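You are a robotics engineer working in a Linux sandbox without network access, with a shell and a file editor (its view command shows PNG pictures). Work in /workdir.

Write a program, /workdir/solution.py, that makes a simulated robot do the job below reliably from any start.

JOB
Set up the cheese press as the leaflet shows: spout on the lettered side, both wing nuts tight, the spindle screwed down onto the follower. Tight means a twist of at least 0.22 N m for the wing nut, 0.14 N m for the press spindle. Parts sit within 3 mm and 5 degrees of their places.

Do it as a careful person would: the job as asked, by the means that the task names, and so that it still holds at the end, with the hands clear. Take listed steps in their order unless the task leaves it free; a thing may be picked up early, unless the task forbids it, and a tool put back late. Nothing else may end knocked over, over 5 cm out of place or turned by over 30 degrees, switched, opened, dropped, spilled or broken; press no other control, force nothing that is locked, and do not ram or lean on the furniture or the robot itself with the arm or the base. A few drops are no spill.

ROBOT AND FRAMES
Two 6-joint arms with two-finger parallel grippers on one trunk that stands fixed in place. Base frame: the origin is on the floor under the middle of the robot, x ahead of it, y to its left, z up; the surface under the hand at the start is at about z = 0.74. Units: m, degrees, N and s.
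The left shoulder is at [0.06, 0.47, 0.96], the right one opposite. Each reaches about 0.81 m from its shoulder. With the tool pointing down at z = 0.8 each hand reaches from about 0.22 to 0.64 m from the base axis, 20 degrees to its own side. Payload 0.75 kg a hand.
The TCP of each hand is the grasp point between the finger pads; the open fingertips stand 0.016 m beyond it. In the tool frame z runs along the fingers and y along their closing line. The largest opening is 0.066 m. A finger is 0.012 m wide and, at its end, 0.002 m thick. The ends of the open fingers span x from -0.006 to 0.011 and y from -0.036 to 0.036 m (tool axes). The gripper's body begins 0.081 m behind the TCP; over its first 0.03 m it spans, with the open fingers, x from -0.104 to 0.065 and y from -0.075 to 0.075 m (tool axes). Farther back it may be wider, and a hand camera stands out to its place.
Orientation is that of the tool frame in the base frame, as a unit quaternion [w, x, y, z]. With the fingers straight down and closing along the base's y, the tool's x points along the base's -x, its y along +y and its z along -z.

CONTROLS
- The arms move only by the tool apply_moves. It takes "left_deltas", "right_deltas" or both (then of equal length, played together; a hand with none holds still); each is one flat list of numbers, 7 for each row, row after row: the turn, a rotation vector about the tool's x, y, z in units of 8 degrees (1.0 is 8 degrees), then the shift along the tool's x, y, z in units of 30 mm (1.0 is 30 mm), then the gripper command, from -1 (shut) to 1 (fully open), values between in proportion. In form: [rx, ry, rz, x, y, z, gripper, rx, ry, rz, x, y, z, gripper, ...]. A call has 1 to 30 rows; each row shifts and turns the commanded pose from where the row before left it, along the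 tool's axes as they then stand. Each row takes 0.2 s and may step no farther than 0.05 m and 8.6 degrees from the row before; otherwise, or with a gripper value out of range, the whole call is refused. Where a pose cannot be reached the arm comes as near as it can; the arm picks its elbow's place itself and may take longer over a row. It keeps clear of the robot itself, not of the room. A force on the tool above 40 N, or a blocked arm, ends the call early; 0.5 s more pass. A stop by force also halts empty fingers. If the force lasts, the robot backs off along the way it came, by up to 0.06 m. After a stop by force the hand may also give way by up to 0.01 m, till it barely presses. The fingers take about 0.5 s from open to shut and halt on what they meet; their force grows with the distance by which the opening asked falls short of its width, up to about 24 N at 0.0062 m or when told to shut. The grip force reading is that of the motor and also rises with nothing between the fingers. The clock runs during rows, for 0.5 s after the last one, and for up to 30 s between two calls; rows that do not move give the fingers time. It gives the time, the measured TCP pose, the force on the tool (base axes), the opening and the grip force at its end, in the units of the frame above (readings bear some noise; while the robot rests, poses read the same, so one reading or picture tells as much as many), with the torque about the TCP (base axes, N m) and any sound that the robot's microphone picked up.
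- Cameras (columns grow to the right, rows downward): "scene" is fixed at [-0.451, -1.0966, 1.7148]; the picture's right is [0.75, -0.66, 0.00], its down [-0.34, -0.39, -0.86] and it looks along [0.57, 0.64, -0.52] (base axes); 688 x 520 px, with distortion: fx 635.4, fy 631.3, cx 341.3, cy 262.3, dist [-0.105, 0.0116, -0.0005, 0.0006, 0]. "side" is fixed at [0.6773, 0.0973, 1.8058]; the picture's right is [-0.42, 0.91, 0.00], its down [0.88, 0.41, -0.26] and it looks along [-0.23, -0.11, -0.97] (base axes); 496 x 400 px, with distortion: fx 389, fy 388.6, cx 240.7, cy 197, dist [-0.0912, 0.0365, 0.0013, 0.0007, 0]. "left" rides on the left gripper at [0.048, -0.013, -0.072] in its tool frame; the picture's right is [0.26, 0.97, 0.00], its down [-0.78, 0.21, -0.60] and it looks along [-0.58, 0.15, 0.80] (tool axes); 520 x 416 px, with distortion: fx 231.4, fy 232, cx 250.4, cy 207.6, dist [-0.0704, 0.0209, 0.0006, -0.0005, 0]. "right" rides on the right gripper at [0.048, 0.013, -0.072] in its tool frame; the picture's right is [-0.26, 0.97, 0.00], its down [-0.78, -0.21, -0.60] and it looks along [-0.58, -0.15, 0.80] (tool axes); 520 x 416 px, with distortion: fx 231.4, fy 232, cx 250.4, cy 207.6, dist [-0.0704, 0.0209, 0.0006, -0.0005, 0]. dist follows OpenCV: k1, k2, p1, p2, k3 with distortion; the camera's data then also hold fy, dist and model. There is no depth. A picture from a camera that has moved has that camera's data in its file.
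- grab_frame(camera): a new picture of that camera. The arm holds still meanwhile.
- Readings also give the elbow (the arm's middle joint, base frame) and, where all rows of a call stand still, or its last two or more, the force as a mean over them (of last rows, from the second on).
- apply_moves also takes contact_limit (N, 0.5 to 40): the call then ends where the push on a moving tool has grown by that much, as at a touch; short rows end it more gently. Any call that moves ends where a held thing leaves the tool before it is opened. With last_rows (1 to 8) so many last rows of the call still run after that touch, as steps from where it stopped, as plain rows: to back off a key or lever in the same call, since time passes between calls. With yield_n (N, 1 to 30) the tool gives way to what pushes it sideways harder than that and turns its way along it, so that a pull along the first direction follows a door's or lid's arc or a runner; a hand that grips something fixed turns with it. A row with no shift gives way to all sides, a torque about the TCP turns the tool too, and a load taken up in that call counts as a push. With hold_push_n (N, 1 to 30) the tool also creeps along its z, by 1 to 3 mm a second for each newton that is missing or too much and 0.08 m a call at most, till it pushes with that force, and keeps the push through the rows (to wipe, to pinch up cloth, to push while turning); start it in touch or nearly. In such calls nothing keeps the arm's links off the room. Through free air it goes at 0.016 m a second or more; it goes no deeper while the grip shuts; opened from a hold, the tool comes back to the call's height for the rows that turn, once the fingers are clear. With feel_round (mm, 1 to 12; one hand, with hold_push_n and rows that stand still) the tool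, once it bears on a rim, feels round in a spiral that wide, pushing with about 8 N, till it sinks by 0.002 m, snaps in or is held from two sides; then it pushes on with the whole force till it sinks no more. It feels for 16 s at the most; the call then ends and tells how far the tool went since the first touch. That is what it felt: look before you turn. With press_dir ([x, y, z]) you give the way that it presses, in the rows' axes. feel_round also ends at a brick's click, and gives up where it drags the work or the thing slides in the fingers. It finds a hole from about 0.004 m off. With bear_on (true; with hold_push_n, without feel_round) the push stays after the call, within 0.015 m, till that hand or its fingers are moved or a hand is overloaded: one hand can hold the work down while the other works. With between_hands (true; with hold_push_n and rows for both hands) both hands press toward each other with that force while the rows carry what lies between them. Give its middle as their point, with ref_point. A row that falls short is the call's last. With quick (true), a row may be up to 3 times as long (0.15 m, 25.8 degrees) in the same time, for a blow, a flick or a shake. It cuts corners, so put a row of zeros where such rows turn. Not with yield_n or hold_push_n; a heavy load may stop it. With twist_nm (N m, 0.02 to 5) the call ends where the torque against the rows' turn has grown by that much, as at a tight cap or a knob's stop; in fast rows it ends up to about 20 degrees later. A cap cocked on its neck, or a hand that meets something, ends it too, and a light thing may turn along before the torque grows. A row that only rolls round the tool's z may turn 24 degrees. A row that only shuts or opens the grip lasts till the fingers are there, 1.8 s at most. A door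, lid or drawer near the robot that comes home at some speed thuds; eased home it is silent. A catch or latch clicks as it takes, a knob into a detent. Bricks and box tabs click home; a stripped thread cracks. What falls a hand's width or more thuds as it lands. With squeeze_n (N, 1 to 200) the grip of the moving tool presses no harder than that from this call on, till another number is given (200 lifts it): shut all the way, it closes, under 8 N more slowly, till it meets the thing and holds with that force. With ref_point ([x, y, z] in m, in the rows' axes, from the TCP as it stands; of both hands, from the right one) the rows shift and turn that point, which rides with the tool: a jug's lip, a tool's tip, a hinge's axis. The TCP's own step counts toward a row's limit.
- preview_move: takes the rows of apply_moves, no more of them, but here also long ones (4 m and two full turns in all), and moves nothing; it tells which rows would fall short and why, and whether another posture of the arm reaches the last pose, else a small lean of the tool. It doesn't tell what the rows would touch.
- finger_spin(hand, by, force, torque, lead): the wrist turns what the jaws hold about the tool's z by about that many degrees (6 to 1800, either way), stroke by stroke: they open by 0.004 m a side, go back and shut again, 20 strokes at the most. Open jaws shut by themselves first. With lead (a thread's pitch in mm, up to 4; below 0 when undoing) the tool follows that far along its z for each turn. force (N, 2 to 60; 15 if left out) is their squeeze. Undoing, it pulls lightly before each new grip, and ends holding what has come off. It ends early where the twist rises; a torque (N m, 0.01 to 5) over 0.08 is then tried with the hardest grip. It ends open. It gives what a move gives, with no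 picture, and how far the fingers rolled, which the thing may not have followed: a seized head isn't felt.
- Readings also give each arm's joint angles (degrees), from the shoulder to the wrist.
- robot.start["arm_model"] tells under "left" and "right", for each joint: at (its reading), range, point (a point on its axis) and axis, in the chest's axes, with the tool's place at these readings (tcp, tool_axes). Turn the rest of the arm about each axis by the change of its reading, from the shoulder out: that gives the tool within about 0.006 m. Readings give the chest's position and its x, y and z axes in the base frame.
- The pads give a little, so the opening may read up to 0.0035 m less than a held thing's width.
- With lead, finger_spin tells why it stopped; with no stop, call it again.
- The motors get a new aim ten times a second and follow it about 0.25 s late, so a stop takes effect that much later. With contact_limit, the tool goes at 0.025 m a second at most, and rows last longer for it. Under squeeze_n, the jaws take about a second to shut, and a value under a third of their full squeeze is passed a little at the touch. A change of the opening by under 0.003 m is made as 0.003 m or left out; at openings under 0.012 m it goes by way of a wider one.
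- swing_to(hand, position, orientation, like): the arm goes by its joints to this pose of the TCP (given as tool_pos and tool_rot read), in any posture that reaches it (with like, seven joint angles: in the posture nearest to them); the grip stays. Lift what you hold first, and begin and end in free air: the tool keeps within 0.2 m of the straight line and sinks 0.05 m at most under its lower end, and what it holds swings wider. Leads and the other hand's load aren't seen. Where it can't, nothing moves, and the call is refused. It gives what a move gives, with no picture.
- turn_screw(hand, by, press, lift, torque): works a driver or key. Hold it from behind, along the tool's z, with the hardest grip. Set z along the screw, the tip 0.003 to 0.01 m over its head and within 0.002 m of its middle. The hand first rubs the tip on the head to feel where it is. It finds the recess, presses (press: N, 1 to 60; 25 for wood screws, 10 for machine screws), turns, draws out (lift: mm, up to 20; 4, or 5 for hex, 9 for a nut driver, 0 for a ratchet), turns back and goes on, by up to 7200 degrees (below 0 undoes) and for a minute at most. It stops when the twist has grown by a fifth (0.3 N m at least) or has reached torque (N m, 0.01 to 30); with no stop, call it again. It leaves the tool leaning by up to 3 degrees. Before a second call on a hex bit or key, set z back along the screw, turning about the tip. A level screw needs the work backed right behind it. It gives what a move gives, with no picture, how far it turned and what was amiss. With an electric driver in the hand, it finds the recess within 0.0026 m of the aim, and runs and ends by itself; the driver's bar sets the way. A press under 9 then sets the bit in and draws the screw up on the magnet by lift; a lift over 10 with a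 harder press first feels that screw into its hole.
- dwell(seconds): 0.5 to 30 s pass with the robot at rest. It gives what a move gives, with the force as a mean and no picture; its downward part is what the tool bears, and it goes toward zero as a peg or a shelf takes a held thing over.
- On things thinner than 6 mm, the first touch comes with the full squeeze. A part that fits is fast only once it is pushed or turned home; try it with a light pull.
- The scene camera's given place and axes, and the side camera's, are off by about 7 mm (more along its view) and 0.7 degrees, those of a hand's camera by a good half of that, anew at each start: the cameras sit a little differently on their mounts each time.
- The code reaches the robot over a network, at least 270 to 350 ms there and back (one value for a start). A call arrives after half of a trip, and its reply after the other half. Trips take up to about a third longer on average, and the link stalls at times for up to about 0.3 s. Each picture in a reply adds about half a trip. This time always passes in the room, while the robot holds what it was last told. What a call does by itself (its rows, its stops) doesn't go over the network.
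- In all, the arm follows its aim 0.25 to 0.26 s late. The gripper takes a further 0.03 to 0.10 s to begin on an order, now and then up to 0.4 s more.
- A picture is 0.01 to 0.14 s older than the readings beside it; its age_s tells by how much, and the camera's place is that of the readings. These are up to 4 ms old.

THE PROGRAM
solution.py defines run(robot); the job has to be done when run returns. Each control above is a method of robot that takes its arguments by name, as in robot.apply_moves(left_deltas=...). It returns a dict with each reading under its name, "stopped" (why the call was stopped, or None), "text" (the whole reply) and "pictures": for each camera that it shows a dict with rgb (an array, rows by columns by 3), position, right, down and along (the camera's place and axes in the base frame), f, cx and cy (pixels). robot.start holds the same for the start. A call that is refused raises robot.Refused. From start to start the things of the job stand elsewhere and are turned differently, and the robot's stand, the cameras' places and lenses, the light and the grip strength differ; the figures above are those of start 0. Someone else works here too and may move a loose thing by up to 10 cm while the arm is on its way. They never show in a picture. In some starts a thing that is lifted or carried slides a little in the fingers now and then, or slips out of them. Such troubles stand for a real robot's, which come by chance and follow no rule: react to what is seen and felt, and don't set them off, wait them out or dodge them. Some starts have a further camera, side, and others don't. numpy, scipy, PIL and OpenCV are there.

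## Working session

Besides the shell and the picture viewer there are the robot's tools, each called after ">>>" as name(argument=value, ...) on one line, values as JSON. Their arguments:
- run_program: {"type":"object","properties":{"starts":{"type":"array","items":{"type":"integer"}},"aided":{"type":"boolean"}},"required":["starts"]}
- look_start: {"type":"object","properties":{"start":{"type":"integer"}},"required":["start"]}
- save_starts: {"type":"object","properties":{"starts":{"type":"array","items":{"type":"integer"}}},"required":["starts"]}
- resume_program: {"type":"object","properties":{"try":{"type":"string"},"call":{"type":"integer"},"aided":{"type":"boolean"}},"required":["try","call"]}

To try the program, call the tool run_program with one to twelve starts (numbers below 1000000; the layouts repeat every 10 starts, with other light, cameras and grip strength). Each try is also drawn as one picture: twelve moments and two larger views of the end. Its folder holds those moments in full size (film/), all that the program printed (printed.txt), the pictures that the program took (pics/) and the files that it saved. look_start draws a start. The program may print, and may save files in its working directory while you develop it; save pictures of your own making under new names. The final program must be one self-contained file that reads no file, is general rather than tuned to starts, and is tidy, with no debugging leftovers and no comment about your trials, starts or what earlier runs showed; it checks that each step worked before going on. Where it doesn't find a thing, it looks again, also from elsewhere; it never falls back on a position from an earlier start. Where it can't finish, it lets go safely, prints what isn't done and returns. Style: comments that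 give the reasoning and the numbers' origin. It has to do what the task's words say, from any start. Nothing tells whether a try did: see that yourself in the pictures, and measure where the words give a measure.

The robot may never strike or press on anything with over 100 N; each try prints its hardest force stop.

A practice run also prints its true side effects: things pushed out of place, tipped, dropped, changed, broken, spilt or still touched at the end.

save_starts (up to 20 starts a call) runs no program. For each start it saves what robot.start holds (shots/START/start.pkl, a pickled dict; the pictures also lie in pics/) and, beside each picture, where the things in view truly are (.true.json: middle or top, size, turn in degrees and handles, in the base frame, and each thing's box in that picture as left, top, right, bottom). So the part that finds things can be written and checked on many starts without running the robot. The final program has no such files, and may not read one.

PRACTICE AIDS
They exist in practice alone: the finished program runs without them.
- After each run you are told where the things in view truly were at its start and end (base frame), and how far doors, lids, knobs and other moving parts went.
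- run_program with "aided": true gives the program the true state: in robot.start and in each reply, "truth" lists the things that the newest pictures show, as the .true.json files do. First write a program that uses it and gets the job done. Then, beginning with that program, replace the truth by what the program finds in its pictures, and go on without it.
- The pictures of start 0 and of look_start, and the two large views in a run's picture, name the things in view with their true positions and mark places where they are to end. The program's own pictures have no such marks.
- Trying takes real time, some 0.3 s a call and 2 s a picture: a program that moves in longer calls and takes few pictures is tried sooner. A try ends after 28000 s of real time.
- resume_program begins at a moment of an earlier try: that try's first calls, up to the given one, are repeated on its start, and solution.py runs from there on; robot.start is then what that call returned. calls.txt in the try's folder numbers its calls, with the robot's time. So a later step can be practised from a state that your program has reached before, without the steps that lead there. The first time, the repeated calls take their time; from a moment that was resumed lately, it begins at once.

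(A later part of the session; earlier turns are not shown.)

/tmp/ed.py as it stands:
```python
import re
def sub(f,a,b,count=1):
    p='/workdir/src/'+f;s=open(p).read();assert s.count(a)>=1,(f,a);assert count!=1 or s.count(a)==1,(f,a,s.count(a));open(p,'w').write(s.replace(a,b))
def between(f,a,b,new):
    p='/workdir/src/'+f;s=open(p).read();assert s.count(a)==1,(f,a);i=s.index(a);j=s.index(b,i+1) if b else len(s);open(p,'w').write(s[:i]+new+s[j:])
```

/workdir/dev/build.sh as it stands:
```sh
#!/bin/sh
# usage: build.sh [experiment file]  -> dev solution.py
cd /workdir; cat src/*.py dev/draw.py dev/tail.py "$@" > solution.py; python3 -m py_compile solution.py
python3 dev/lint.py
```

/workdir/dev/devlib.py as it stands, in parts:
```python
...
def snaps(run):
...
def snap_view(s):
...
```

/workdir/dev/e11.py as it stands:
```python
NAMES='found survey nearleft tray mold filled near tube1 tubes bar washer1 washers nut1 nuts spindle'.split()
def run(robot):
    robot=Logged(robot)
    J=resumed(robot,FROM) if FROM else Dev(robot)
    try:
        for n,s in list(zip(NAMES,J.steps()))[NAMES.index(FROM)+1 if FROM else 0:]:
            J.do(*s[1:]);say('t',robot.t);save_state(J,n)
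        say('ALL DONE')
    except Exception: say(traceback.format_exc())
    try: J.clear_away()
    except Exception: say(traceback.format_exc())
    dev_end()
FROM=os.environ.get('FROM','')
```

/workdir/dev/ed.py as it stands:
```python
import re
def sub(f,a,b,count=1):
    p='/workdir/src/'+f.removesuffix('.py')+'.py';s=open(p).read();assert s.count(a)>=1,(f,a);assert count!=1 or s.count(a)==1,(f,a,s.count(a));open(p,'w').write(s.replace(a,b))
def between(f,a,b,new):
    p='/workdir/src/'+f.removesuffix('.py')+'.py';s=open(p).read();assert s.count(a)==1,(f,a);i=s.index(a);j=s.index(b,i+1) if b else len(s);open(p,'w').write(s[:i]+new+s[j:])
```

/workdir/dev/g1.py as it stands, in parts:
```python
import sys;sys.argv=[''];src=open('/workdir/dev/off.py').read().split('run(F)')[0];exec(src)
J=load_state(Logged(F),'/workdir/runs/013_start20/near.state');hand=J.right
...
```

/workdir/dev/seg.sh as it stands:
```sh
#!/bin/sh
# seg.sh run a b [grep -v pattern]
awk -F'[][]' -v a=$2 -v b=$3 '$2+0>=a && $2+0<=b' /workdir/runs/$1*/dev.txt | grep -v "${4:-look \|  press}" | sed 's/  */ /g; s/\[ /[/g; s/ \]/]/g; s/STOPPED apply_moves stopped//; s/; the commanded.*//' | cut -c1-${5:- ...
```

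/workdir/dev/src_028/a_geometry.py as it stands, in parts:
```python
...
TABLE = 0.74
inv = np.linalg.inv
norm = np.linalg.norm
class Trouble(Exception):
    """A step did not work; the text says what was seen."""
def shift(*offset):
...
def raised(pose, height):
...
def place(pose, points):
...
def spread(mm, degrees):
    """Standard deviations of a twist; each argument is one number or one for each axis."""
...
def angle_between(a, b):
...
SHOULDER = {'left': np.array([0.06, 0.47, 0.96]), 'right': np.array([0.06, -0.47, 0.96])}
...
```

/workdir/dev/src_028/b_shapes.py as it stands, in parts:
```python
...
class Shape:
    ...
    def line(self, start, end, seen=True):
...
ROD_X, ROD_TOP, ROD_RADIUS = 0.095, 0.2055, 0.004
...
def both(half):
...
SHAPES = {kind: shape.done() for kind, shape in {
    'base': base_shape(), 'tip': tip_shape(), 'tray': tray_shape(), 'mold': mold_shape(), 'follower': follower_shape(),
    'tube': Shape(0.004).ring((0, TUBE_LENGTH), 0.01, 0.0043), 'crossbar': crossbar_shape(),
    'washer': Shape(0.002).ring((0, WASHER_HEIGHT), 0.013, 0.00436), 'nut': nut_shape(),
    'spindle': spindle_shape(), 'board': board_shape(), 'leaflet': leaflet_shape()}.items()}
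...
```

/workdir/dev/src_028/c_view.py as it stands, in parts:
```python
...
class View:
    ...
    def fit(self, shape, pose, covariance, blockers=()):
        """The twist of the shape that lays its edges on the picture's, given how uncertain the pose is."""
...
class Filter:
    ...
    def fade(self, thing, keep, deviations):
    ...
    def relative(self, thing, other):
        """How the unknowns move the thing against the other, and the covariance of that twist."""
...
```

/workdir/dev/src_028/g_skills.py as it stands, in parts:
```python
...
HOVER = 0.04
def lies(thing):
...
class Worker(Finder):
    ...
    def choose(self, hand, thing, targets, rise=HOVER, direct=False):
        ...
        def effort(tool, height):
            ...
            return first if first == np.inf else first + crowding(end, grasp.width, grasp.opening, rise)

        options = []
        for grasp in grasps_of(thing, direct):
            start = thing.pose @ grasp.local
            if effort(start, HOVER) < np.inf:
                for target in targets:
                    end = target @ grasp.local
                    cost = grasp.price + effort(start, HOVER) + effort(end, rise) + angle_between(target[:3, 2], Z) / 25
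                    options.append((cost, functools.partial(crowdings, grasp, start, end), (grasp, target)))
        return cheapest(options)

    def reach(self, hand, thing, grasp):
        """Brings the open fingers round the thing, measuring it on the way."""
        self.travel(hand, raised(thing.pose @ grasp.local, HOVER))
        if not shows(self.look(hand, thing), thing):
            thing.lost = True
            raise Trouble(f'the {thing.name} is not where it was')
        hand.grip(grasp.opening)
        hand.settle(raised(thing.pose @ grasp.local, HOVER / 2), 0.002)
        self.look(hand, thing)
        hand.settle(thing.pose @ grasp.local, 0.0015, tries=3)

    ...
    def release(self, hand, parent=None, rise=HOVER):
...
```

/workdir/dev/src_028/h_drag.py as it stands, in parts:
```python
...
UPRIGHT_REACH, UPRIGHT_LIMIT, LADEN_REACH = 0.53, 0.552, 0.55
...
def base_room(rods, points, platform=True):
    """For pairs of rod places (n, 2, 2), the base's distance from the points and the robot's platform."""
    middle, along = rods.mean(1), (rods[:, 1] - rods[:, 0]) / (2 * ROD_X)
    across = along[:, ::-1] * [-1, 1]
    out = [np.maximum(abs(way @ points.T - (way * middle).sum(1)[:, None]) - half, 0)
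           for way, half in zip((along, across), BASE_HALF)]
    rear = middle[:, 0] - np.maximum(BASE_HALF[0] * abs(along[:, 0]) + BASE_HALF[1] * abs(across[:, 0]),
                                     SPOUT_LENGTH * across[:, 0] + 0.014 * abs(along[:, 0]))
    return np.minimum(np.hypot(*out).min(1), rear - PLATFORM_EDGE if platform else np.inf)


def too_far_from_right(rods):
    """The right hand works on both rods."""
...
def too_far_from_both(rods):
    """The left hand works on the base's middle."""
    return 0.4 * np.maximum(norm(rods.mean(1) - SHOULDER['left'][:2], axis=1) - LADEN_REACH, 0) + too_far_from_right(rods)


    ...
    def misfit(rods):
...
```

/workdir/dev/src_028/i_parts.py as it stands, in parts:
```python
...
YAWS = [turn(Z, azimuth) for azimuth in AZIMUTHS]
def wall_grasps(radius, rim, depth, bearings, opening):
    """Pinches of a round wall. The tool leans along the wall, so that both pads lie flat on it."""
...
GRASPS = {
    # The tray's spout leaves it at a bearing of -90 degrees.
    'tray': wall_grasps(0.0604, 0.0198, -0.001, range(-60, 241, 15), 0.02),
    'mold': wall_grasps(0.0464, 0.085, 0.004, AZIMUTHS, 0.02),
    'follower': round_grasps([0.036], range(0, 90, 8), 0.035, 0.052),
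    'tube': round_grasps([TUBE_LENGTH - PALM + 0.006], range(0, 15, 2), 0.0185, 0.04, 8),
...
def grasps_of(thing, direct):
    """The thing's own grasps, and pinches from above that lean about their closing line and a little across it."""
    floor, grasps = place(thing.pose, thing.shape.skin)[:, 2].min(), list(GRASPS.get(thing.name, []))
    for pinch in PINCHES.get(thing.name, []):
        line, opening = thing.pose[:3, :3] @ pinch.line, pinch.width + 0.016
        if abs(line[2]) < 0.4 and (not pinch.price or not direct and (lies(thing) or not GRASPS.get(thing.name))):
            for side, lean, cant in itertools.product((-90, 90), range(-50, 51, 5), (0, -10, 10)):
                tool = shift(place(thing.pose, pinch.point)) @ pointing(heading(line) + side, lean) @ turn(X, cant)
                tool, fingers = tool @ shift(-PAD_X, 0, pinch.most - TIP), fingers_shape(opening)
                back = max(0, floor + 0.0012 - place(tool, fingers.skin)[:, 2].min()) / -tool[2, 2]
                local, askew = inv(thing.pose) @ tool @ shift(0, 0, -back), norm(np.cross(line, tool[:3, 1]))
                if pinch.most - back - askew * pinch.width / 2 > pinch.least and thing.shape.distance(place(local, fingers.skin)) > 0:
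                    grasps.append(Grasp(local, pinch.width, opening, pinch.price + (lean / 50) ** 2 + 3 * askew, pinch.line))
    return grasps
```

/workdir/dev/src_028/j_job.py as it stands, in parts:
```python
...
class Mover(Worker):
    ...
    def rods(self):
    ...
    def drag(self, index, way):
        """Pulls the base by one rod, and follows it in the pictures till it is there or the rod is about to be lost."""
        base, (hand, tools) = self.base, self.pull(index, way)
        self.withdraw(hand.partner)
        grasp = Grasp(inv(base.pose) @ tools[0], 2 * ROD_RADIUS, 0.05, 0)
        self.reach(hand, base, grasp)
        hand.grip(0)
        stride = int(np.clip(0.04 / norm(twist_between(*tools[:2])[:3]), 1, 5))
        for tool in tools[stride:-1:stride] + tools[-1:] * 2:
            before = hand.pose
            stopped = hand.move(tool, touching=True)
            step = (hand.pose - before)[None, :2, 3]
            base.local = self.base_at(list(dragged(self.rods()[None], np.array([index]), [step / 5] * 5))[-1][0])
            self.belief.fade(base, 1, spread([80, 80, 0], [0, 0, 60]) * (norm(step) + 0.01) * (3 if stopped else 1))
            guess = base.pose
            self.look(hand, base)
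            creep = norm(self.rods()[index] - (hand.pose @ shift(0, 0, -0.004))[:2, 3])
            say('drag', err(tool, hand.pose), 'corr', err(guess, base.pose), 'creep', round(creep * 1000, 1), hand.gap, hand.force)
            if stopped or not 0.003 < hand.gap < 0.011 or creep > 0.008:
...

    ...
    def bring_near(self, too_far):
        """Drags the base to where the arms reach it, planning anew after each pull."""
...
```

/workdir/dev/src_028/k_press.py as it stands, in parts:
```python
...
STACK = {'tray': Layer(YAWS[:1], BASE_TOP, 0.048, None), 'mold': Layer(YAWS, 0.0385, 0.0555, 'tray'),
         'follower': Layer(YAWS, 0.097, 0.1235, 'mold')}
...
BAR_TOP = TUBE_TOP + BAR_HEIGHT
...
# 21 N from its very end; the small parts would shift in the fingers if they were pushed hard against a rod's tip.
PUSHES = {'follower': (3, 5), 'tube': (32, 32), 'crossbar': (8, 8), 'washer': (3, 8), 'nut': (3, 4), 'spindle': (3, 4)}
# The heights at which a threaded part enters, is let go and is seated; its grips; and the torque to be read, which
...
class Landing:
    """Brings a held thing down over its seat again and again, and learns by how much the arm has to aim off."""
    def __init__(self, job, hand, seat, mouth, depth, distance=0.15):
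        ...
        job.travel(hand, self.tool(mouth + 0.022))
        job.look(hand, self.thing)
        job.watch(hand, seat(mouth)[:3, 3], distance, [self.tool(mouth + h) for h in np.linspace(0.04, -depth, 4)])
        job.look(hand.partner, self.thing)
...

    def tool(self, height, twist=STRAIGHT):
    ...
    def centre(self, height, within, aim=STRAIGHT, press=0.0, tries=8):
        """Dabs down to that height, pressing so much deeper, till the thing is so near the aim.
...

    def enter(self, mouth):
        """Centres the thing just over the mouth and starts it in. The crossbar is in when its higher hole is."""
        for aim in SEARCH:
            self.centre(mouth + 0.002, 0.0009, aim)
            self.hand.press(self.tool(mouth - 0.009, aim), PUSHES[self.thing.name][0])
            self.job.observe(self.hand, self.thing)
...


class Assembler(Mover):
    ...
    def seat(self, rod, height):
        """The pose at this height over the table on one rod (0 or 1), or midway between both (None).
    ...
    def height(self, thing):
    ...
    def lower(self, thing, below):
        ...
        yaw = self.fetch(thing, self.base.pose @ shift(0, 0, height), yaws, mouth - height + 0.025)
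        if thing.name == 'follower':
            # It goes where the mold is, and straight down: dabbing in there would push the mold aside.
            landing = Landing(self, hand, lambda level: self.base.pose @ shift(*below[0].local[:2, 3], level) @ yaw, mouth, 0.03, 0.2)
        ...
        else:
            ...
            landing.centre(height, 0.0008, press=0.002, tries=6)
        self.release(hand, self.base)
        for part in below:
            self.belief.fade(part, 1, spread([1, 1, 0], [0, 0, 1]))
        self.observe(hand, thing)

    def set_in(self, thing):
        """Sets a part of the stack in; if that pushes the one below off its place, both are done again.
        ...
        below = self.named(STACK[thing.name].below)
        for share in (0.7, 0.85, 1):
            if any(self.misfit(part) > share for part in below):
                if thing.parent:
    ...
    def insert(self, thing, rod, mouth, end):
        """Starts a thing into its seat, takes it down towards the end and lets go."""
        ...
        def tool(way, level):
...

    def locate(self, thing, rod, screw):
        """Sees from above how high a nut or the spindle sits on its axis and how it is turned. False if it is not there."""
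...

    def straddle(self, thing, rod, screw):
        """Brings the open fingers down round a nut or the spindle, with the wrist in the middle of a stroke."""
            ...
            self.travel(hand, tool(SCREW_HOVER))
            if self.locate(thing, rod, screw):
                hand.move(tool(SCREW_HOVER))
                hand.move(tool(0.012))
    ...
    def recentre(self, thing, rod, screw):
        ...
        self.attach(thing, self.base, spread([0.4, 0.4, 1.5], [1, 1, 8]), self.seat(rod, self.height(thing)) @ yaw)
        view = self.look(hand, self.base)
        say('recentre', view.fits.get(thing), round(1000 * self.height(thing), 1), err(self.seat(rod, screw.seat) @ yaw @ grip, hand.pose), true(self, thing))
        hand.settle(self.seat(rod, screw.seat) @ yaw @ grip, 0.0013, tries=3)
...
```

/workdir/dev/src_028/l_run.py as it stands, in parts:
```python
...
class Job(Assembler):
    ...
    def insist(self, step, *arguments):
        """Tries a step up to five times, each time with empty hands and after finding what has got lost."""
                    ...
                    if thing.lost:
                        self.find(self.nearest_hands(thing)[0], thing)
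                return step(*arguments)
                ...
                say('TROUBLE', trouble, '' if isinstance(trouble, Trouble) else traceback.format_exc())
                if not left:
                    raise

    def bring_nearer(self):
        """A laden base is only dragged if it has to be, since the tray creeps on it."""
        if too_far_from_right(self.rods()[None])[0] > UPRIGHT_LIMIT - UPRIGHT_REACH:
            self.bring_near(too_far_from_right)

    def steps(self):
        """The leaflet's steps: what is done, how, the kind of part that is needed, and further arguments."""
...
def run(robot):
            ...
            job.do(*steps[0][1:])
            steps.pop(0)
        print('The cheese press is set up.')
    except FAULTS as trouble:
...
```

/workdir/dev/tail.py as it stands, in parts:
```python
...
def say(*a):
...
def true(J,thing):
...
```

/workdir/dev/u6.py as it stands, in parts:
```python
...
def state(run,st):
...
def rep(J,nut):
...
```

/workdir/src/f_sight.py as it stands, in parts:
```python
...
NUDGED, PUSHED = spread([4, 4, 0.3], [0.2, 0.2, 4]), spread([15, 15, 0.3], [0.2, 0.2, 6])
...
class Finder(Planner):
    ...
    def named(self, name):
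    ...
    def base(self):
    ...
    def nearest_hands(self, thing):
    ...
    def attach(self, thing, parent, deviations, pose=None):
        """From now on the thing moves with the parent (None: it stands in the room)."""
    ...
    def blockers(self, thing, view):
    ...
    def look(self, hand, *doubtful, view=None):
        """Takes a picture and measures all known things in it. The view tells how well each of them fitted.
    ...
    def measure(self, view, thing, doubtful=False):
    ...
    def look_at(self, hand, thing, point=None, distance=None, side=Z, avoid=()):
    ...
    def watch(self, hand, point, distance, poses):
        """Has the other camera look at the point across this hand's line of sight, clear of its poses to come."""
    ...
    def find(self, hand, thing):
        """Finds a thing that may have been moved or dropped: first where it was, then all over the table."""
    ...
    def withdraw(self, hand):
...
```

```bash
cd /workdir; sh dev/seg.sh 028_start74 276 293 'look' 150; sh dev/seg.sh 028_start70 289 306 'look' 150;  sh dev/seg.sh 028_start72 301 318 'look' 150
```

```text
[277] at follower 126.9 [1. -2.1 1.] 0.0345 TRUE [0.355, -0.058] z125-170 yaw69 tilt0
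[277] peck [2.4 -0.4 1.4] [-0.1 -0.3 0.2]
[280] at follower 126.0 [1.1 -1.5 1.8] 0.0345 TRUE [0.352, -0.058] z124-170 yaw69 tilt0
[280] peck [-0.3 -0.8 0.5] [-0.4 -0.2 0.4]
[281] press [-1.3 1.7 1.5] 0 [-6. 7.1 0.1] 0.0345
[282] press [-0.8 1.8 -4.5] 0 [-4.2 6. 0.2] 0.0345
[284] at follower 110.7 [-4.2 6. 0.2] 0.0345 TRUE [0.352, -0.056] z108-154 yaw68 tilt1
[284] pressed [-0.8 1.8 -12.8] [0.9 0.2 -0.5]
[285] press [0.8 -0.5 2.5] 0 [2.6 -4.1 0.4] 0.0345
[286] press [1.6 -1.5 2.3] 0 [-1.9 3. 3.8] 0.0345
[287] press [2.1 -1.6 1.5] 2.0 [2.2 -2.9 8.] 0.0345
[293] at follower 96.9 [-1.3 0.6 -2.1] 0.0655 TRUE [0.354, -0.061] z97-142 yaw71 tilt0
[293] seated follower [-2.1 3.1 -0.1] [1.3 0.7 -59.5] TRUE [0.354, -0.061] z97-142 yaw71 tilt0
[293] seated mold [-1.3 0.9 0.5] [-0.3 -0.1 -89.8] TRUE [0.353, -0.059] z39-124 yaw19 tilt0
[293] t 713.5
[293] CHECKPOINT filled call 293
[293] t 713.5
[293] CHECKPOINT near call 293
[290] at follower 127.7 [-1.3 0.3 0.9] 0.0343 TRUE [0.363, -0.05] z124-171 yaw126 tilt1
[290] peck [3.4 0.5 2.2] [-0.2 -0.8 0.3]
[293] at follower 126.9 [1.3 0.3 1.7] 0.0343 TRUE [0.359, -0.051] z124-170 yaw126 tilt1
[293] peck [-0.1 -0.4 1.4] [-0.3 -0.5 -0.1]
[294] press [-0.8 1.4 2.3] 0 [-3.6 4.6 0.5] 0.0343
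[295] press [0.5 1. -4.9] 0 [-3.2 3.7 1.] 0.0343
[297] at follower 109.8 [-3.2 3.7 1.] 0.0343 TRUE [0.36, -0.05] z107-153 yaw126 tilt1
[297] pressed [0.5 1.2 -13.7] [0.8 0. 0.2]
[298] press [1. -1.4 5.6] 0 [1. 0.1 1.6] 0.0343
[299] press [1.4 -1.7 2.] 0.9 [0.4 -1.3 8.7] 0.0343
[300] press [1.3 -1.5 2.] 2.7 [4. -5.6 10.2] 0.0343
[306] at follower 97.3 [1.9 -4.1 -1.3] 0.066 TRUE [0.361, -0.052] z97-142 yaw127 tilt0
[306] seated follower [2.7 -1.7 0.3] [-1.2 0.5 75.7] TRUE [0.361, -0.052] z97-142 yaw127 tilt0
[306] seated mold [1. -0.9 0.9] [-0. 0.1 150.] TRUE [0.359, -0.05] z39-124 yaw144 tilt0
[306] t 676.5
[306] CHECKPOINT filled call 306
[306] t 676.5
[306] CHECKPOINT near call 306
[302] at follower 123.3 [-5.4 6.6 1.] 0.0342 TRUE [0.367, -0.045] z121-167 yaw-20 tilt1
[302] peck [-0.3 0.5 -1.8] [-0.2 -0.7 -0.]
[305] at follower 126.5 [1.3 -0.4 2.3] 0.0342 TRUE [0.367, -0.046] z124-171 yaw-19 tilt1
[305] peck [0.1 -0.7 1.4] [-0.4 -1. 0.]
[306] press [-1.7 0.9 3.6] 0 [-4.4 3.3 0.4] 0.0342
[307] press [-1.1 0.8 -4.4] 0 [-3.2 2.4 1.] 0.0342
[309] at follower 109.9 [-3.2 2.4 1.] 0.0342 TRUE [0.366, -0.044] z108-154 yaw-20 tilt0
[309] pressed [-1. 1.1 -13.2] [0.4 0.3 -0.1]
[310] press [0.8 -1.5 7.7] 0 [0.2 -0.5 1.2] 0.0342
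[311] press [1.2 -0.8 2.] 1.4 [2.1 -1.3 7.6] 0.0342
[312] press [1.2 -0.9 1.9] 2.8 [-6.5 5.1 6.4] 0.0342
[318] at follower 97.5 [5.7 -5.1 0.] 0.0661 TRUE [0.369, -0.047] z97-142 yaw-19 tilt0
[318] seated follower [-1. 3.3 0.9] [1.6 -0.8 106.6] TRUE [0.369, -0.047] z97-142 yaw-19 tilt0
[318] seated mold [-2.4 0.1 0.6] [-0. -0.1 -75.] TRUE [0.369, -0.047] z39-124 yaw-26 tilt0
[318] seated mold [-2.4 0.1 0.6] [-0. -0.1 -75.] TRUE [0.369, -0.047] z39-124 yaw-26 tilt0
```

```bash
cd /workdir; grep -a -E "^\[[0-9]+\] (plan|CHECK)" runs/028_start76/dev.txt | cut -c1-220 | head -24; for d in runs/02[45]_start*; do echo -n "${d##*start}:"; grep -a -E "CHECKPOINT (filled|near) " $d/dev.txt | awk '{printf " %s",$5}'; echo -n "; "; done; echo; cat dev/u6.py; sed -n '/^def nut_shape/,/^def /p' src/b_shapes.py; sed -n '/^def fallen_looks/,/^class /p' src/e_find.py; sed -n 1,45p src/e_find.py
```

```text
[30] CHECKPOINT found call 30
[38] CHECKPOINT survey call 38
[75] plan ['crossbar'] [0.0277] [(0, array([0.465, 0.059])), (0, array([0.343, 0.023])), (1, array([ 0.354, -0.021]))] []
[75] plan ['crossbar', 'tray', 'mold', 'follower'] [0.0277] [(0, array([0.465, 0.059])), (0, array([0.343, 0.023])), (1, array([ 0.354, -0.021]))] []
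[100] plan ['crossbar'] [0.0285] [(0, array([0.342, 0.027])), (1, array([ 0.352, -0.016]))] []
[100] plan ['crossbar', 'tray', 'mold', 'follower'] [0.0285] [(0, array([0.342, 0.027])), (1, array([ 0.352, -0.016]))] []
[120] plan ['crossbar'] [0.0295] [(0, array([0.36 , 0.026])), (1, array([ 0.354, -0.012]))] []
[120] plan ['crossbar', 'tray', 'mold', 'follower'] [0.0295] [(0, array([0.36 , 0.026])), (1, array([ 0.354, -0.012]))] []
[142] plan ['crossbar'] [0.0199] [(1, array([0.35 , 0.002])), (1, array([ 0.348, -0.02 ]))] []
[142] plan ['crossbar', 'tray', 'mold', 'follower'] [0.0199] [(1, array([0.35 , 0.002])), (1, array([ 0.348, -0.02 ]))] []
[167] plan ['crossbar'] [0.0326] [(1, array([ 0.35 , -0.011]))] []
[167] plan ['crossbar', 'tray', 'mold', 'follower'] [0.0326] [(1, array([ 0.35 , -0.011]))] []
[186] plan ['crossbar'] [0.0311] [] []
[186] plan ['crossbar', 'tray', 'mold', 'follower'] [0.0311] [] []
[186] CHECKPOINT nearleft call 186
[224] CHECKPOINT tray call 224
[262] CHECKPOINT mold call 262
[301] CHECKPOINT filled call 301
[301] plan ['crossbar'] [0.016] [(0, array([ 0.334, -0.066]))] []
[301] plan ['crossbar', 'tray', 'mold', 'follower'] [0.016] [(0, array([ 0.334, -0.066]))] []
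[317] plan ['crossbar'] [0.0139] [(0, array([ 0.33 , -0.064]))] []
[317] plan ['crossbar', 'tray', 'mold', 'follower'] [0.0139] [(0, array([ 0.33 , -0.064]))] []
[331] plan ['crossbar'] [0.0142] [(0, array([ 0.33 , -0.058]))] []
[331] plan ['crossbar', 'tray', 'mold', 'follower'] [0.0142] [(0, array([ 0.33 , -0.058]))] []
50: 375 375; 51: 307 307; 52:; 53: 273 273; 54: 547 547; 55: 363 363; 56: 294 294; 57:; 58:; 59:; 60: 291 291; 61: 295 295; 62: 289 289; 63: 377 377; 64: 316 316; 65: 473 473; 66: 378 419; 67: 372 422; 68: 355 355; 69: 431 431; 
from top import *
import collections
def state(run,st):
    J=load(f'/workdir/runs/{run}/{st}.state');J.left.partner,J.right.partner=J.right,J.left
    S=snaps(run)[-1]
    for t,s in zip(J.things,S['things']):
        assert t.name==s[0]
        if not t.parent: t.local=s[1].copy()
    return J
def rep(J,nut):
  print(nut.name,nut.pose[:3,3].round(3),'tilt',round(angle_between(nut.pose[:3,2],Z)),'foot heading',round(heading(-nut.pose[:3,2])),'x.z',nut.pose[2,0].round(2))
  nut.local=raised(nut.local,max(0,TABLE-place(nut.pose,nut.shape.skin)[:,2].min()))
  G=grasps_of(nut,False);print('  of',len(G),collections.Counter(g.width for g in G))
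  for h in J.hands:
    others=J.obstacles(h,ignore=[nut],other_hand=False);out=[]
    for g in G:
        t=nut.pose@g.local;s=(strain(h.side,t)+strain(h.side,raised(t,HOVER)))/2
        if s<np.inf and h.aim(t) is not None: out.append((min(round(1000*J.room_at(h,h.aim(t),others,gap),1) for gap in (g.width,g.opening)),g.width,round(angle_between(t[:3,2],-Z)),round(heading(t[:2,2])),round(float(s),2)))
    print('  ',h.side,len(out),[tuple(map(float,o)) for o in sorted(out)[::-1][:5]])
if __name__=='__main__':
    J=state('025_start60','washers');rep(J,min(J.named('nut'),key=lambda t:t.pose[0,3]))
    J=state('025_start64','washers');rep(J,min(J.named('nut'),key=lambda t:t.pose[0,3]))
    J=state('025_start62','nuts');rep(J,J.named('spindle')[0])
def nut_shape():
    """The wings lie along x."""
    shape = Shape(0.0025).ring((0, 0.014), 0.0085, 0.00415)
    wing = (0.0084, 0.0031), (0.0206, 0.0094), (0.0225, 0.021), (0.0144, 0.0222), (0.0084, 0.0146)
    for sign in SIGNS:
        shape.block(*[[(sign * x, y, z) for x, z in wing] for y in both(0.0015)])
    return shape


def spindle_shape():
def fallen_looks(kind):
    looks = LOOKS[kind]
    if kind not in FALLEN:
        return looks
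    return looks._replace(rests=[(0, 0), (FALLEN[kind], 0)], tumble=2, quality=min(looks.quality, 0.7))


@functools.lru_cache(None)
def template(shape, bearing, height):
    """48 of the edge points that show from this direction (in steps of 15 degrees), and a point beside each."""
    eye = shape.middle + place(turn(Z, 15 * bearing) @ turn(Y, -15 * height), 0.3 * X)
    points, ways = shape.outline(eye)
    seen = np.flatnonzero(~shape.hides(points, eye))
    some = seen[np.linspace(0, len(seen) - 1, 48).astype(int)]
    return np.array([points[some], points[some] + 1e-4 * ways[some]])


def placed(poses, points):
    """The points, or a set of points for each, under each of many poses."""
    return points @ poses[:, :3, :3].swapaxes(1, 2) + poses[:, None, :3, 3]


# A thing found: how convincing it is, the view, and its pose in the camera's frame.
Sighting = namedtuple('Sighting', 'merit view local')


class Search:
# ---------------------------------------------------------- finding things

def grid(*axes):
    return np.array(list(itertools.product(*axes)))


def round_about(radius, *heights):
    return np.array([place(turn(Z, angle), np.array([radius, 0, z])) for z in heights for angle in range(0, 360, 40)])


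# Colours are log(red / green), log(blue / green) and log(green), each less the table's, which takes out the light
# and the camera's cast: their measured mean and spread. Then points that show in that colour, the part of the edges
# that fits at the least when the pose is right, the ways in which the thing can lie (turns about x and about its own
# axis), and by how many degrees it may be off these. Large things come first, since they calibrate the arms.
Looks = namedtuple('Looks', 'colour spread core quality rests tumble', defaults=([(0, 0)], 0))
LOOKS = {
    'base': Looks((0.35, -0.1, 0.27), (0.06, 0.07, 0.25),
                  grid(np.linspace(-0.11, 0.11, 6), (-0.07, -0.02, 0.02, 0.07), [BASE_TOP]), 0.78),
    'board': Looks((0.36, -0.09, -0.25), (0.07, 0.08, 0.35),
                   grid(np.linspace(-0.1, 0.1, 6), (-0.08, -0.02, 0.02, 0.08), [BOARD_TOP]), 0.68),
    'leaflet': Looks((0.29, 0.08, 0.55), (0.08, 0.1, 0.3),
                     np.array([(x, 0.506 * z, z) for x in np.linspace(-0.2, 0.2, 7) for z in (0.006, 0.085, 0.16)]), 0.6),
    'mold': Looks((0.22, 0.05, 0.22), (0.08, 0.12, 0.35), round_about(0.043, 0.01, 0.045, 0.08), 0.72),
    'tray': Looks((0.19, 0.15, 0.28), (0.06, 0.07, 0.3),
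                  np.vstack([round_about(0.052, 0.01), round_about(0.03, 0.003),
                             grid(both(0.005), (-0.075, -0.088, -0.1), [0.008])]), 0.6),
    'crossbar': Looks((0.59, -0.25, -0.12), (0.08, 0.09, 0.3), grid(np.linspace(-0.11, 0.11, 8), both(0.011), [0.015]), 0.8),
    'follower': Looks((0.57, -0.19, -0.3), (0.08, 0.11, 0.3),
                      np.vstack([round_about(0.038, 0.006), round_about(0.013, 0.04)]), 0.72),
    'tube': Looks((0.27, 0, -0.4), (0.12, 0.15, 0.5), grid([0], [0], np.linspace(0.01, 0.115, 8)), 0.8),
    'washer': Looks((-0.22, 0.58, -0.3), (0.16, 0.18, 0.35), round_about(0.009, 0.003), 0.7),
    'nut': Looks((0.39, -0.85, -0.1), (0.13, 0.28, 0.6),
                 np.array([(sign * x, 0, z) for sign in SIGNS
                           for x, z in ((0.004, 0.004), (0.004, 0.011), (0.012, 0.011), (0.018, 0.012), (0.018, 0.018))]),
                 0.68, [(0, 0), (90, 0), (90, -17), (90, 17), (126, 0)], 8),
    'spindle': Looks((0.2, 0.2, -1), (0.14, 0.14, 0.45), round_about(0.015, 0.064), 0.66, [(90, 0), (73, 0), (180, 0)], 2)}
# The turns about x in which the things that stood at the start can also come to rest once they have been dropped.
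FALLEN = {'tube': 90, 'crossbar': 90, 'mold': 90, 'follower': 126.7, 'tray': 180}
PAIRS = 'tube', 'washer', 'nut'
# The middle of the part of the table that the arms reach, and its half widths.
FIELD = (0.53, -0.03), (0.36, 0.68)


def fallen_looks(kind):
    looks = LOOKS[kind]
```

```bash
cd /workdir/dev; grep -n "swapped\|lost" ../src/c_view.py; cat > /tmp/p.py <<'E'
import sys;sys.path.insert(0,'/workdir/dev')
from ed import *
# C: memory
sub('h_drag','''    middle, along = rods.mean(1), (rods[:, 1] - rods[:, 0]) / (2 * ROD_X)
''','''    if len(rods) > 100:
        return np.concatenate([base_room(rods[k:k + 100], points, platform) for k in range(0, len(rods), 100)])
    middle, along = rods.mean(1), (rods[:, 1] - rods[:, 0]) / (2 * ROD_X)
''')
sub('h_drag','''    """The left hand works on the base's middle."""
    return 0.4 * np.maximum(norm(rods.mean(1) - SHOULDER['left'][:2], axis=1) - LADEN_REACH, 0) + too_far_from_right(rods)
''','''    """The left hand works on the base's middle. Beyond the right one's limit the base would have to be dragged laden."""
    left, right = np.maximum(norm(rods.mean(1) - SHOULDER['left'][:2], axis=1) - LADEN_REACH, 0), too_far_from_right(rods)
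    return 0.4 * left + right + 2 * np.clip(right + UPRIGHT_REACH - UPRIGHT_LIMIT + 0.004, 0, 0.006)
''')
# D
sub('i_parts','''    # The tray's spout leaves it at a bearing of -90 degrees.
    'tray': wall_grasps(0.0604, 0.0198, -0.001, range(-60, 241, 15), 0.02),''','''    # The tray's spout leaves it at a bearing of -90 degrees, and its nubs stand on the diagonals.
    'tray': wall_grasps(0.0604, 0.0198, -0.001, [bearing for bearing in range(-60, 241, 15) if bearing % 90 != 45], 0.02),''')
# F
sub('i_parts','''    """The thing's own grasps, and pinches from above that lean about their closing line and a little across it."""''',
'''    """The thing's own grasps, and pinches from above that lean about their closing line and a little across it.

    Where a nut rests on its wings, its axis slopes by 36 degrees, and the tool has to be canted with it."""''')
sub('i_parts','''        if abs(line[2]) < 0.4 and (not pinch.price or not direct and (lies(thing) or not GRASPS.get(thing.name))):
            for side, lean, cant in itertools.product((-90, 90), range(-50, 51, 5), (0, -10, 10)):
''','''        slope = abs(90 - angle_between(line, Z))
        cants = (0, -10, 10) if slope < 24 else both(slope) if slope < 44 and pinch.price and thing.name == 'nut' else ()
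        if not pinch.price or not direct and (lies(thing) or not GRASPS.get(thing.name)):
            for side, lean, cant in itertools.product((-90, 90), range(-50, 51, 5), cants):
''')
sub('j_job',"            guess = base.pose\n","            guess = base.pose #dev\n")
# B
sub('k_press','''    def enter(self, mouth):
        """Centres the thing just over the mouth and starts it in. The crossbar is in when its higher hole is."""''','''    def enter(self, mouth, depth=0.009):
        """Centres the thing just over the mouth and starts it in. The crossbar is in when its higher hole is."""''')
sub('k_press',"self.tool(mouth - 0.009, aim)","self.tool(mouth - depth, aim)")
sub('k_press',"PUSHES = {'follower': (3, 5), ","PUSHES = {'follower': (3, 0), ")
between('k_press',"        if thing.name == 'follower':\n            # It goes","        self.release(hand, self.base)\n",'''        # The follower's 1.3 mm of play in the mold is used to bring it nearer the middle.
        offset = below[0].local[:2, 3] * 0.6 if thing.name == 'follower' else (0, 0)
        landing = Landing(self, hand, lambda level: self.base.pose @ shift(*offset, level) @ yaw, mouth, mouth - height, 0.2)
        if thing.name == 'follower':
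            # It slides the last millimetres by itself: an arm that bears on the curd wanders off and takes the mold along.
            landing.enter(mouth, mouth - height - 0.008)
        else:
            landing.centre(mouth + 0.002, 0.0012, tries=5)
            landing.centre(height, 0.0008, press=0.002, tries=6)
''')
sub('k_press','''        self.release(hand, self.base)
        for part in below:
''','''        self.release(hand, self.base)
        thing.local = raised(thing.local, height - thing.local[2, 3])
        self.belief.fade(thing, 1, spread([0, 0, 3], 0))
        for part in below:
''')
sub('k_press','''        for share in (0.7, 0.85, 1):
            if any(self.misfit(part) > share for part in below):''','''        for last, share in itertools.pairwise((0.8, 0.6, 0.8, 1)):
            if any(self.misfit(part) > last for part in below):''')
sub('l_run','''        """A laden base is only dragged if it has to be, since the tray creeps on it."""
        if too_far_from_right(self.rods()[None])[0] > UPRIGHT_LIMIT - UPRIGHT_REACH:
            self.bring_near(too_far_from_right)
''','''        """A laden base is only dragged if it has to be, since the stack creeps on it."""
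        tray, mold, follower = (self.named(kind)[0] for kind in STACK)
        if too_far_from_right(self.rods()[None])[0] > UPRIGHT_LIMIT - UPRIGHT_REACH:
            self.bring_near(too_far_from_right)
            for part in (tray, mold):
                self.belief.fade(part, 1, spread([2, 2, 0], [0, 0, 1]))
            for hand in self.hands:
                self.withdraw(hand.partner)
                self.look_at(hand, mold, side=Z + SHOULDER[hand.side][1] * Y)
        if self.misfit(mold) > 0.8 or follower.parent is not self.base:
            self.insist(self.set_in, follower)
''')
# E
sub('k_press','''        job.look(hand, self.thing)
        job.watch(''','''        self.thing.landings = [inv(job.base.pose) @ seat(mouth - drop) for drop in np.arange(depth + 0.002, 0.005, -0.004)]
        job.look(hand, self.thing)
        job.watch(''')
between('k_press',"    def locate(self, thing, rod, screw):","    def straddle",'''    def locate(self, view, thing, poses):
        """Takes the pose on the base that fits the thing best, and tells by how much the fit is better than it need be."""
        def quality(pose):
            self.attach(thing, self.base, spread([0.4, 0.4, 2.5], [1, 1, 8]), pose)
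            return view.fit(thing.shape, pose, self.belief.relative(thing, view.camera)[1], self.blockers(thing, view)).quality

        quality(max(poses, key=quality))
        self.measure(view, thing)
        say('located', view.fits.get(thing), round(1000 * self.height(thing), 1), true(self, thing))
        return view.fits.get(thing, 0) - thing.shape.trust

    def recover(self, thing):
        """Finds a thing that has got lost. If it slipped out over its seat, it may have dropped into it."""
        hand, last = self.nearest_hands(thing)[0], thing.pose
        poses, thing.landings = [self.base.pose @ local for local in thing.landings], ()
        if poses:
            self.withdraw(hand.partner)
            view = self.look_at(hand, thing, place(poses[0], thing.shape.middle), side=Z - 0.5 * X)
            thing.lost = self.locate(view, thing, poses) < 0.1
            if not thing.lost:
                return
            self.attach(thing, None, NUDGED, raised(last, TABLE - last[2, 3]))
        self.find(hand, thing)

    def on_thread(self, thing, rod, screw):
        """Sees from above how high a nut or the spindle sits on its axis and how it is turned. False if it is not there."""
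        poses = [self.seat(rod, height) @ yaw for height in np.arange(screw.seat, screw.end + 0.004, 0.005)
                 for yaw in YAWS[:len(YAWS) // len(screw.turns)]]
        return self.locate(self.look(self.right, self.base), thing, poses) > 0

''')
sub('k_press',"if self.locate(thing, rod, screw):","if self.on_thread(thing, rod, screw):")
sub('k_press',"        self.locate(thing, rod, screw)\n","        self.on_thread(thing, rod, screw)\n")
sub('l_run',"self.find(self.nearest_hands(thing)[0], thing)","self.recover(thing)")
sub('k_press',"        view = self.look(hand, self.base)\n        say('recentre', view.fits.get(thing), ","        self.look(hand, self.base)\n        say('recentre', ")
E
python3 /tmp/p.py; sed -n '/^class Thing/,/def effect/p' ../src/c_view.py; grep -n "trust" ../src/b_shapes.py; sh seg.sh 028_start78 560 700 'press|peck|  at' 130 | grep -a -A8 -B3 TROUBLE | head -30
```

```text
160:        lost = np.outer(shared, deeper) / (1 + deeper @ shared)
161:        return fit._replace(information=fit.information - lost @ fit.information, pull=fit.pull - lost @ fit.pull)
185:    unknowns, lost, swapped = 6, False, False
class Thing:
    """Something with a pose in its parent's frame. Its errors are a twist in the parent's axes."""
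    unknowns, lost, swapped = 6, False, False

    def __init__(self, name, shape=None, parent=None, local=np.eye(4)):
        self.name, self.shape, self.parent, self.local = name, shape, parent, local

    @property
    def pose(self):
        return self.parent.pose @ self.local if self.parent else self.local

    def effect(self, about):
5:    # A fit is trusted if this part of the points lies on edges of the picture; in a wrong place it is 0.1 to 0.4.
6:    trust = 0.58
204:    shape.trust = 0.48
[598] at washer 208.1 [0.8 -0.6 2.8] 0.0239 TRUE [0.231, -0.061] z208-212 yaw-19 tilt1
[598] peck [0.1 0.7 0.3] [0.3 0.2 -0.3]
[599]  in row 3 (right hand): the held thing left the tool
[599] TROUBLE the washer slipped out of the fingers 
[605] look 201 right bas95 cro97 tra84 mol94 tub100 fol49
[607] look 202 right bas75 boa98 cro88 tra86 mol81 tub48 fol81 was73 tip56 tip94
[609] look 203 right bas73 boa95 cro92 tra89 mol91 tub68 fol72 was93 tip55 tip88
[664] TROUBLE the washer is nowhere to be seen 
[666] look 204 right bas94 cro97 tra89 mol95 tub100 fol65
[668] look 205 right bas71 boa96 cro88 tra87 mol84 tub48 fol61 was67 tip50 tip94
[670] look 206 right bas75 boa88 cro86 tra78 tub97 tip88
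```

```bash
cd /workdir/dev; cat > /tmp/p.py <<'E'
import sys;sys.path.insert(0,'/workdir/dev')
from ed import *
sub('c_view',"unknowns, lost, swapped = 6, False, False","unknowns, lost, swapped, landings = 6, False, False, ()")
sub('l_run',"self.insist(self.set_in, follower)","self.set_in(follower)")
sub('k_press','''        thing.local = raised(thing.local, height - thing.local[2, 3])
        self.belief.fade(thing, 1, spread([0, 0, 3], 0))
''','''        if thing.name == 'follower':
            self.attach(thing, self.base, spread([1, 1, 3], 1), landing.seat(height))
''')
sub('k_press',"PUSHES = {'follower': (3, 0), ","PUSHES = {'follower': (3, 3), ")
E
python3 /tmp/p.py; cat > w1.py <<'E'
from u6 import *
S=snaps('028_start78')
for s in S:
    if 600<s['call']<672:
        v=snap_view(s);tips=[P for n,P,_ in s['things'] if n=='tip'];bl=[(SHAPES[n],P) for n,P,_ in s['things'] if n not in('tip','washer')];o=[]
        for tip in tips:
            F=[v.fit(SHAPES['washer'],tip@shift(0,0,h-ROD_TOP),np.diag(spread([.6,.6,2.5],[1,1,8])**2),bl) for h in np.arange(BAR_TOP,ROD_TOP-.005,.004)]
            o.append([(round(float(f.quality),2) if f.points>20 else 0) for f in F])
        print(s['call'],s['side'],round(norm(v.eye-tips[0][:3,3]),2),o)
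J=state('028_start79','nut1');rep(J,[t for t in J.named('nut') if not t.parent][0])
E
python3 w1.py 2>&1 | cut -c1-200; grep -a CHECK ../runs/028_start78/dev.txt | tail -2
```

```text
605 right 0.21 [[0, 0, 0, 0, 0, 0], [0, 0, 0, 0, 0, 0]]
607 right 0.33 [[0.85, 0.91, 0.91, 0.91, 0.91, 0.31], [0.95, 0.95, 0.95, 0.95, 0.96, 0.32]]
609 right 0.28 [[0.9, 0.93, 0.91, 0.94, 0.91, 0.92], [0.98, 0.93, 0.91, 0.91, 0.91, 0.9]]
666 right 0.21 [[0, 0, 0, 0, 0, 0], [0, 0, 0, 0, 0, 0]]
668 right 0.33 [[0.79, 0.85, 0.85, 0.85, 0.85, 0.39], [0.97, 0.98, 0.98, 0.98, 0.98, 0.37]]
670 right 0.31 [[0, 0, 0, 0, 0, 0], [0.98, 0.98, 0.98, 0.98, 0.98, 0.44]]
nut [ 0.57  -0.407  0.757] tilt 124 foot heading 135 x.z 0.04
  of 42 Counter({0.0145: 22, 0.043: 20})
   left 0 []
   right 23 [(5.0, 0.0145, 37.0, 114.0, 1.1), (4.8, 0.0145, 39.0, 108.0, 0.92), (4.7, 0.0145, 42.0, 103.0, 0.8), (4.3, 0.0145, 39.0, 108.0, 0.95), (4.1, 0.0145, 42.0, 103.0, 0.82)]
[528] CHECKPOINT bar call 528
[569] CHECKPOINT washer1 call 569
```

```bash
cd /workdir; sed -n '/CHECKPOINT nut1/,$p' runs/028_start79/dev.txt | grep -a -v "look \|^  \|Traceback" | cut -c1-140 | head -30; cat dev/final.py; cat dev/off.py | head -50
```

```text
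[849] CHECKPOINT nut1 call 849
[853] TROUBLE no grasp for the nut 
[860] TROUBLE no grasp for the nut 
[862] TAKE nut right lean 15 [   0.3589   51.8118   66.8592   14.5511   67.0137 -119.9569]
[872] TROUBLE the fingers closed to 28.4 mm on the nut 
[881] TROUBLE no grasp for the nut 
[888] TROUBLE no grasp for the nut 
<run_path>.Trouble: no grasp for the nut

[888] end 2956 s real 398 cpu
# builds the final solution.py: the sources without the development log lines
import glob,re,ast,sys
lines=''.join(open(f).read() for f in sorted(glob.glob('/workdir/src/*.py'))).split('\n')
text='\n'.join(l for l in lines if not l.strip().startswith('say(') and not l.endswith('#dev')).rstrip()+'\n'
text=re.sub(r'\n{4,}','\n\n\n',text)
out=sys.argv[1] if len(sys.argv)>1 else '/workdir/solution.py'
open(out,'w').write(text);tree=ast.parse(text)
for f in ast.walk(tree):
    if isinstance(f,ast.FunctionDef):
        names=[n for n in ast.walk(f) if isinstance(n,ast.Name)]
        loaded={n.id for n in names if isinstance(n.ctx,ast.Load)}
        idle=({n.id for n in names if isinstance(n.ctx,ast.Store)}|{a.arg for a in f.args.args})-loaded-{'_','self'}
        if idle: print('unused in',f.name,idle)
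print(len(text.split('\n')),'lines; longest',max(map(len,text.split('\n'))))
# loads the dev build offline with a kinematic stand-in robot; pictures are blank, so only logic is tested
import sys,os,numpy as np
import tempfile;os.chdir(tempfile.mkdtemp(prefix='off'))
exec(compile(open('/workdir/solution.py').read(),'solution.py','exec'))
class Fake:
    Refused=KeyError
    def __init__(s): s.start={};s.J=None
    def reply(s):
        r=dict(stopped=None,text='',t=0)
        for h,M in s.pose.items():
            r[h+'_tool_pos']=M[:3,3].tolist();r[h+'_tool_rot']=np.roll(Rotation.from_matrix(M[:3,:3]).as_quat(),1).tolist();q=joint_angles(h,M)
            r[h+'_joint angles']=np.insert(q*JOINT_SIGN[h],2,0).tolist();r[h+'_finger_gap']=s.gap[h];r[h+'_wrist_force']=[0,0,0];r[h+'_ft_torque']=[0,0,.5*(getattr(s,'n',0)>2)]
        return r
    def apply_moves(s,**k):
        for hand in s.J.hands:
            h=hand.side
            if h+'_deltas' in k:
                for row in np.reshape(k[h+'_deltas'],(-1,7)):
                    assert norm(row[3:6])*.03<.05 and (norm(row[:3])*8<8.6 or norm(row[:2])<1e-6 and abs(row[2])<=3.0001),row
                    s.cmd[h]=s.cmd[h]@nudged(np.eye(4),np.r_[row[3:6]*.03,np.radians(row[:3]*8)]);s.gap[h]=max(.033*(row[6]+1),s.width)
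                if 'feel_round' in k: s.cmd[h]=raised(s.cmd[h],-.008)
                q=joint_angles(h,s.cmd[h]);s.pose[h]=chain(h,q+hand.friction(q)[0])[2]
        return s.reply()
_fr=Hand.friction
Hand.friction=lambda s,a:(_fr(s,a)[0],np.zeros(6)+1e-4)
F=Fake();F.width=0;_load=load_state
def load_state(robot,path):
    J=F.J=_load(robot,path);F.pose={h.side:chain(h.side,h.angles)[2] for h in J.hands};F.cmd={h.side:chain(h.side,h.command)[2] for h in J.hands};F.gap={h.side:h.gap for h in J.hands};exec(os.environ.get('PRE',''),globals(),dict(J=J));return J
class V: pass
def look(s,hand,*a,view=None):
    v=V();v.fits={t:1 for t in s.things};v.hand=hand;v.eye=hand.camera.pose[:3,3];return v
Dev.look=look;_take=Dev.take
def take(s,hand,thing,grasp,*a,**k): F.width=grasp.width;_take(s,hand,thing,grasp,*a,**k)
Dev.take=take
_drag=Dev.drag
def drag(s,*a): F.width=.006;_drag(s,*a)
Dev.drag=drag
def find(s,hand,thing):
    thing.lost=False
    if not thing.parent: thing.local=raised(thing.local,-.001)
    if thing.name in RIGHTING and angle_between(thing.pose[:3,2],Z)<62: thing.local=shift(*thing.pose[:2,3],TABLE)@turn(Z,heading(thing.pose[:3,0]))
    if thing.name=='nut' and angle_between(thing.pose[:3,2],Z)<40: thing.local=shift(*thing.pose[:2,3],TABLE)@turn(Z,heading(thing.pose[:3,0]))
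Dev.find=find
def locate(s,thing,rod,screw):
    F.width=0;F.n=0;s.attach(thing,s.base,NUDGED,s.seat(rod,screw.seat)@turn(Z,30));return True
Dev.locate=locate
_roll=Hand.roll
def roll(s,*a,**k):
    F.n+=bool(k);r=_roll(s,*a,**k);return 'twist' if F.n>2 else r
Hand.roll=roll
```

```bash
cd /workdir/dev; cat > /tmp/p.py <<'E'
import sys;sys.path.insert(0,'/workdir/dev')
from ed import *
sub('c_view',"unknowns, lost, swapped, landings = 6, False, False, ()","""unknowns = 6
    # What has befallen it: it has to be found anew; the other arm has taken it over; the poses on the base into which
    # it may have dropped; the widths of the grasps that missed it.
    lost, swapped, landings, missed = False, False, (), ()""")
sub('g_skills',"cost = grasp.price + effort(start, HOVER) + effort(end, rise) + angle_between(target[:3, 2], Z) / 25\n","cost = grasp.price + effort(start, HOVER) + effort(end, rise) + angle_between(target[:3, 2], Z) / 25\n                    cost += 5 * thing.missed.count(grasp.width)\n")
sub('g_skills',"""            thing.lost = True
            raise Trouble(f'the fingers closed""","""            thing.lost, thing.missed = True, (*thing.missed, grasp.width)
            raise Trouble(f'the fingers closed""")
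sub('l_run',"""                if not left:
                    raise
""","""                if not left:
                    raise
                print(f'Trying again, since {trouble}.')
""")
sub('l_run',"            steps.pop(0)\n","            print(f'Done: {steps.pop(0)[0]}.')\n")
E
python3 /tmp/p.py; sed -i 's/^Dev.locate=locate/Dev.on_thread=locate/' off.py; grep -n "def cheapest" -A14 ../src/*.py | cut -d- -f3- ; cd ..; sh dev/build.sh dev/e11.py; time FROM=tray STATE=/workdir/runs/028_start76/tray.state python3 dev/off.py 100000 | grep -a -E "TROUBLE|CHECK|DONE|Error|seated|plan|line " | cut -c1-150
```

```text
../src/f_scene.py:10:def cheapest(options):
    """Of (rough cost, function for the rest of the cost, result), the result that costs least, or None."""
    least, best = np.inf, None
    for rough, rest, result in sorted(options, key=lambda option: option[0]):
        if rough >= least:
            break
        cost = rough + rest()
        if cost < least:
            least, best = cost, result
    return best


def rest_angles(side):
    """Drawn in and high, beside the work."""
    return joint_angles(side, shift(SHOULDER[side] + [0.24, 0, 0.1]) @ pointing(0, 0))
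  File "solution.py", line 2456, in run
  File "solution.py", line 2349, in do
  File "solution.py", line 2308, in insist
  File "solution.py", line 2103, in set_in
  File "solution.py", line 2103, in <genexpr>
  File "solution.py", line 2073, in misfit
  File "solution.py", line 2437, in true
  File "solution.py", line 2393, in __getattr__
AttributeError: 'Fake' object has no attribute 'last'
real	0m0.808s
user	0m0.807s
sys	0m0.103s
```

```bash
cd /workdir; time FROM=survey STATE=/workdir/runs/028_start76/survey.state python3 dev/off.py 100000 | grep -a -E "TROUBLE|CHECK|DONE|Error|plan|line " | cut -c1-170 | head -24;  FROM=nut1 STATE=/workdir/runs/028_start79/nut1.state python3 dev/off.py 100000 | grep -a -E "TROUBLE|CHECK|DONE|Error|TAKE|line " | cut -c1-150
```

```text
[14] plan ['crossbar'] [0.033] [(0, array([ 0.439, -0.007])), (0, array([ 0.327, -0.074]))] []
[14] plan ['crossbar', 'tray', 'mold', 'follower'] [0.033] [(0, array([ 0.439, -0.007])), (0, array([ 0.327, -0.074]))] []
[29] plan ['crossbar'] [0.0333] [(0, array([ 0.328, -0.074]))] []
[29] plan ['crossbar', 'tray', 'mold', 'follower'] [0.0333] [(0, array([ 0.328, -0.074]))] []
[45] plan ['crossbar'] [0.0325] [] []
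[45] plan ['crossbar', 'tray', 'mold', 'follower'] [0.0325] [] []
[45] CHECKPOINT nearleft call 45
[62] CHECKPOINT tray call 62
[80] CHECKPOINT mold call 80
[103] CHECKPOINT filled call 103
[103] CHECKPOINT near call 103
[158] CHECKPOINT tube1 call 158
[203] CHECKPOINT tubes call 203
[236] CHECKPOINT bar call 236
[259] CHECKPOINT washer1 call 259
[280] CHECKPOINT washers call 280
[336] CHECKPOINT nut1 call 336
[379] CHECKPOINT nuts call 379
[424] CHECKPOINT spindle call 424
[424] ALL DONE
[1] TAKE nut right lean 35 [ -6.1884  59.5834  56.1164  30.3711  83.1373 135.0844]
[14] TAKE nut right lean 5 [ -7.4582  29.9979 110.7758  -6.6868  35.277   59.4363]
[54] CHECKPOINT nuts call 54
[55] TAKE spindle right lean 27 [19.6201 59.4311 49.6855 -2.1102 42.9303 26.4469]
[67] TAKE spindle right lean 0 [-10.7889  30.8207 106.6067   0.0151  41.4773  27.1872]
[108] CHECKPOINT spindle call 108
[108] ALL DONE
real	1m12.874s
user	1m11.344s
sys	0m0.143s
```

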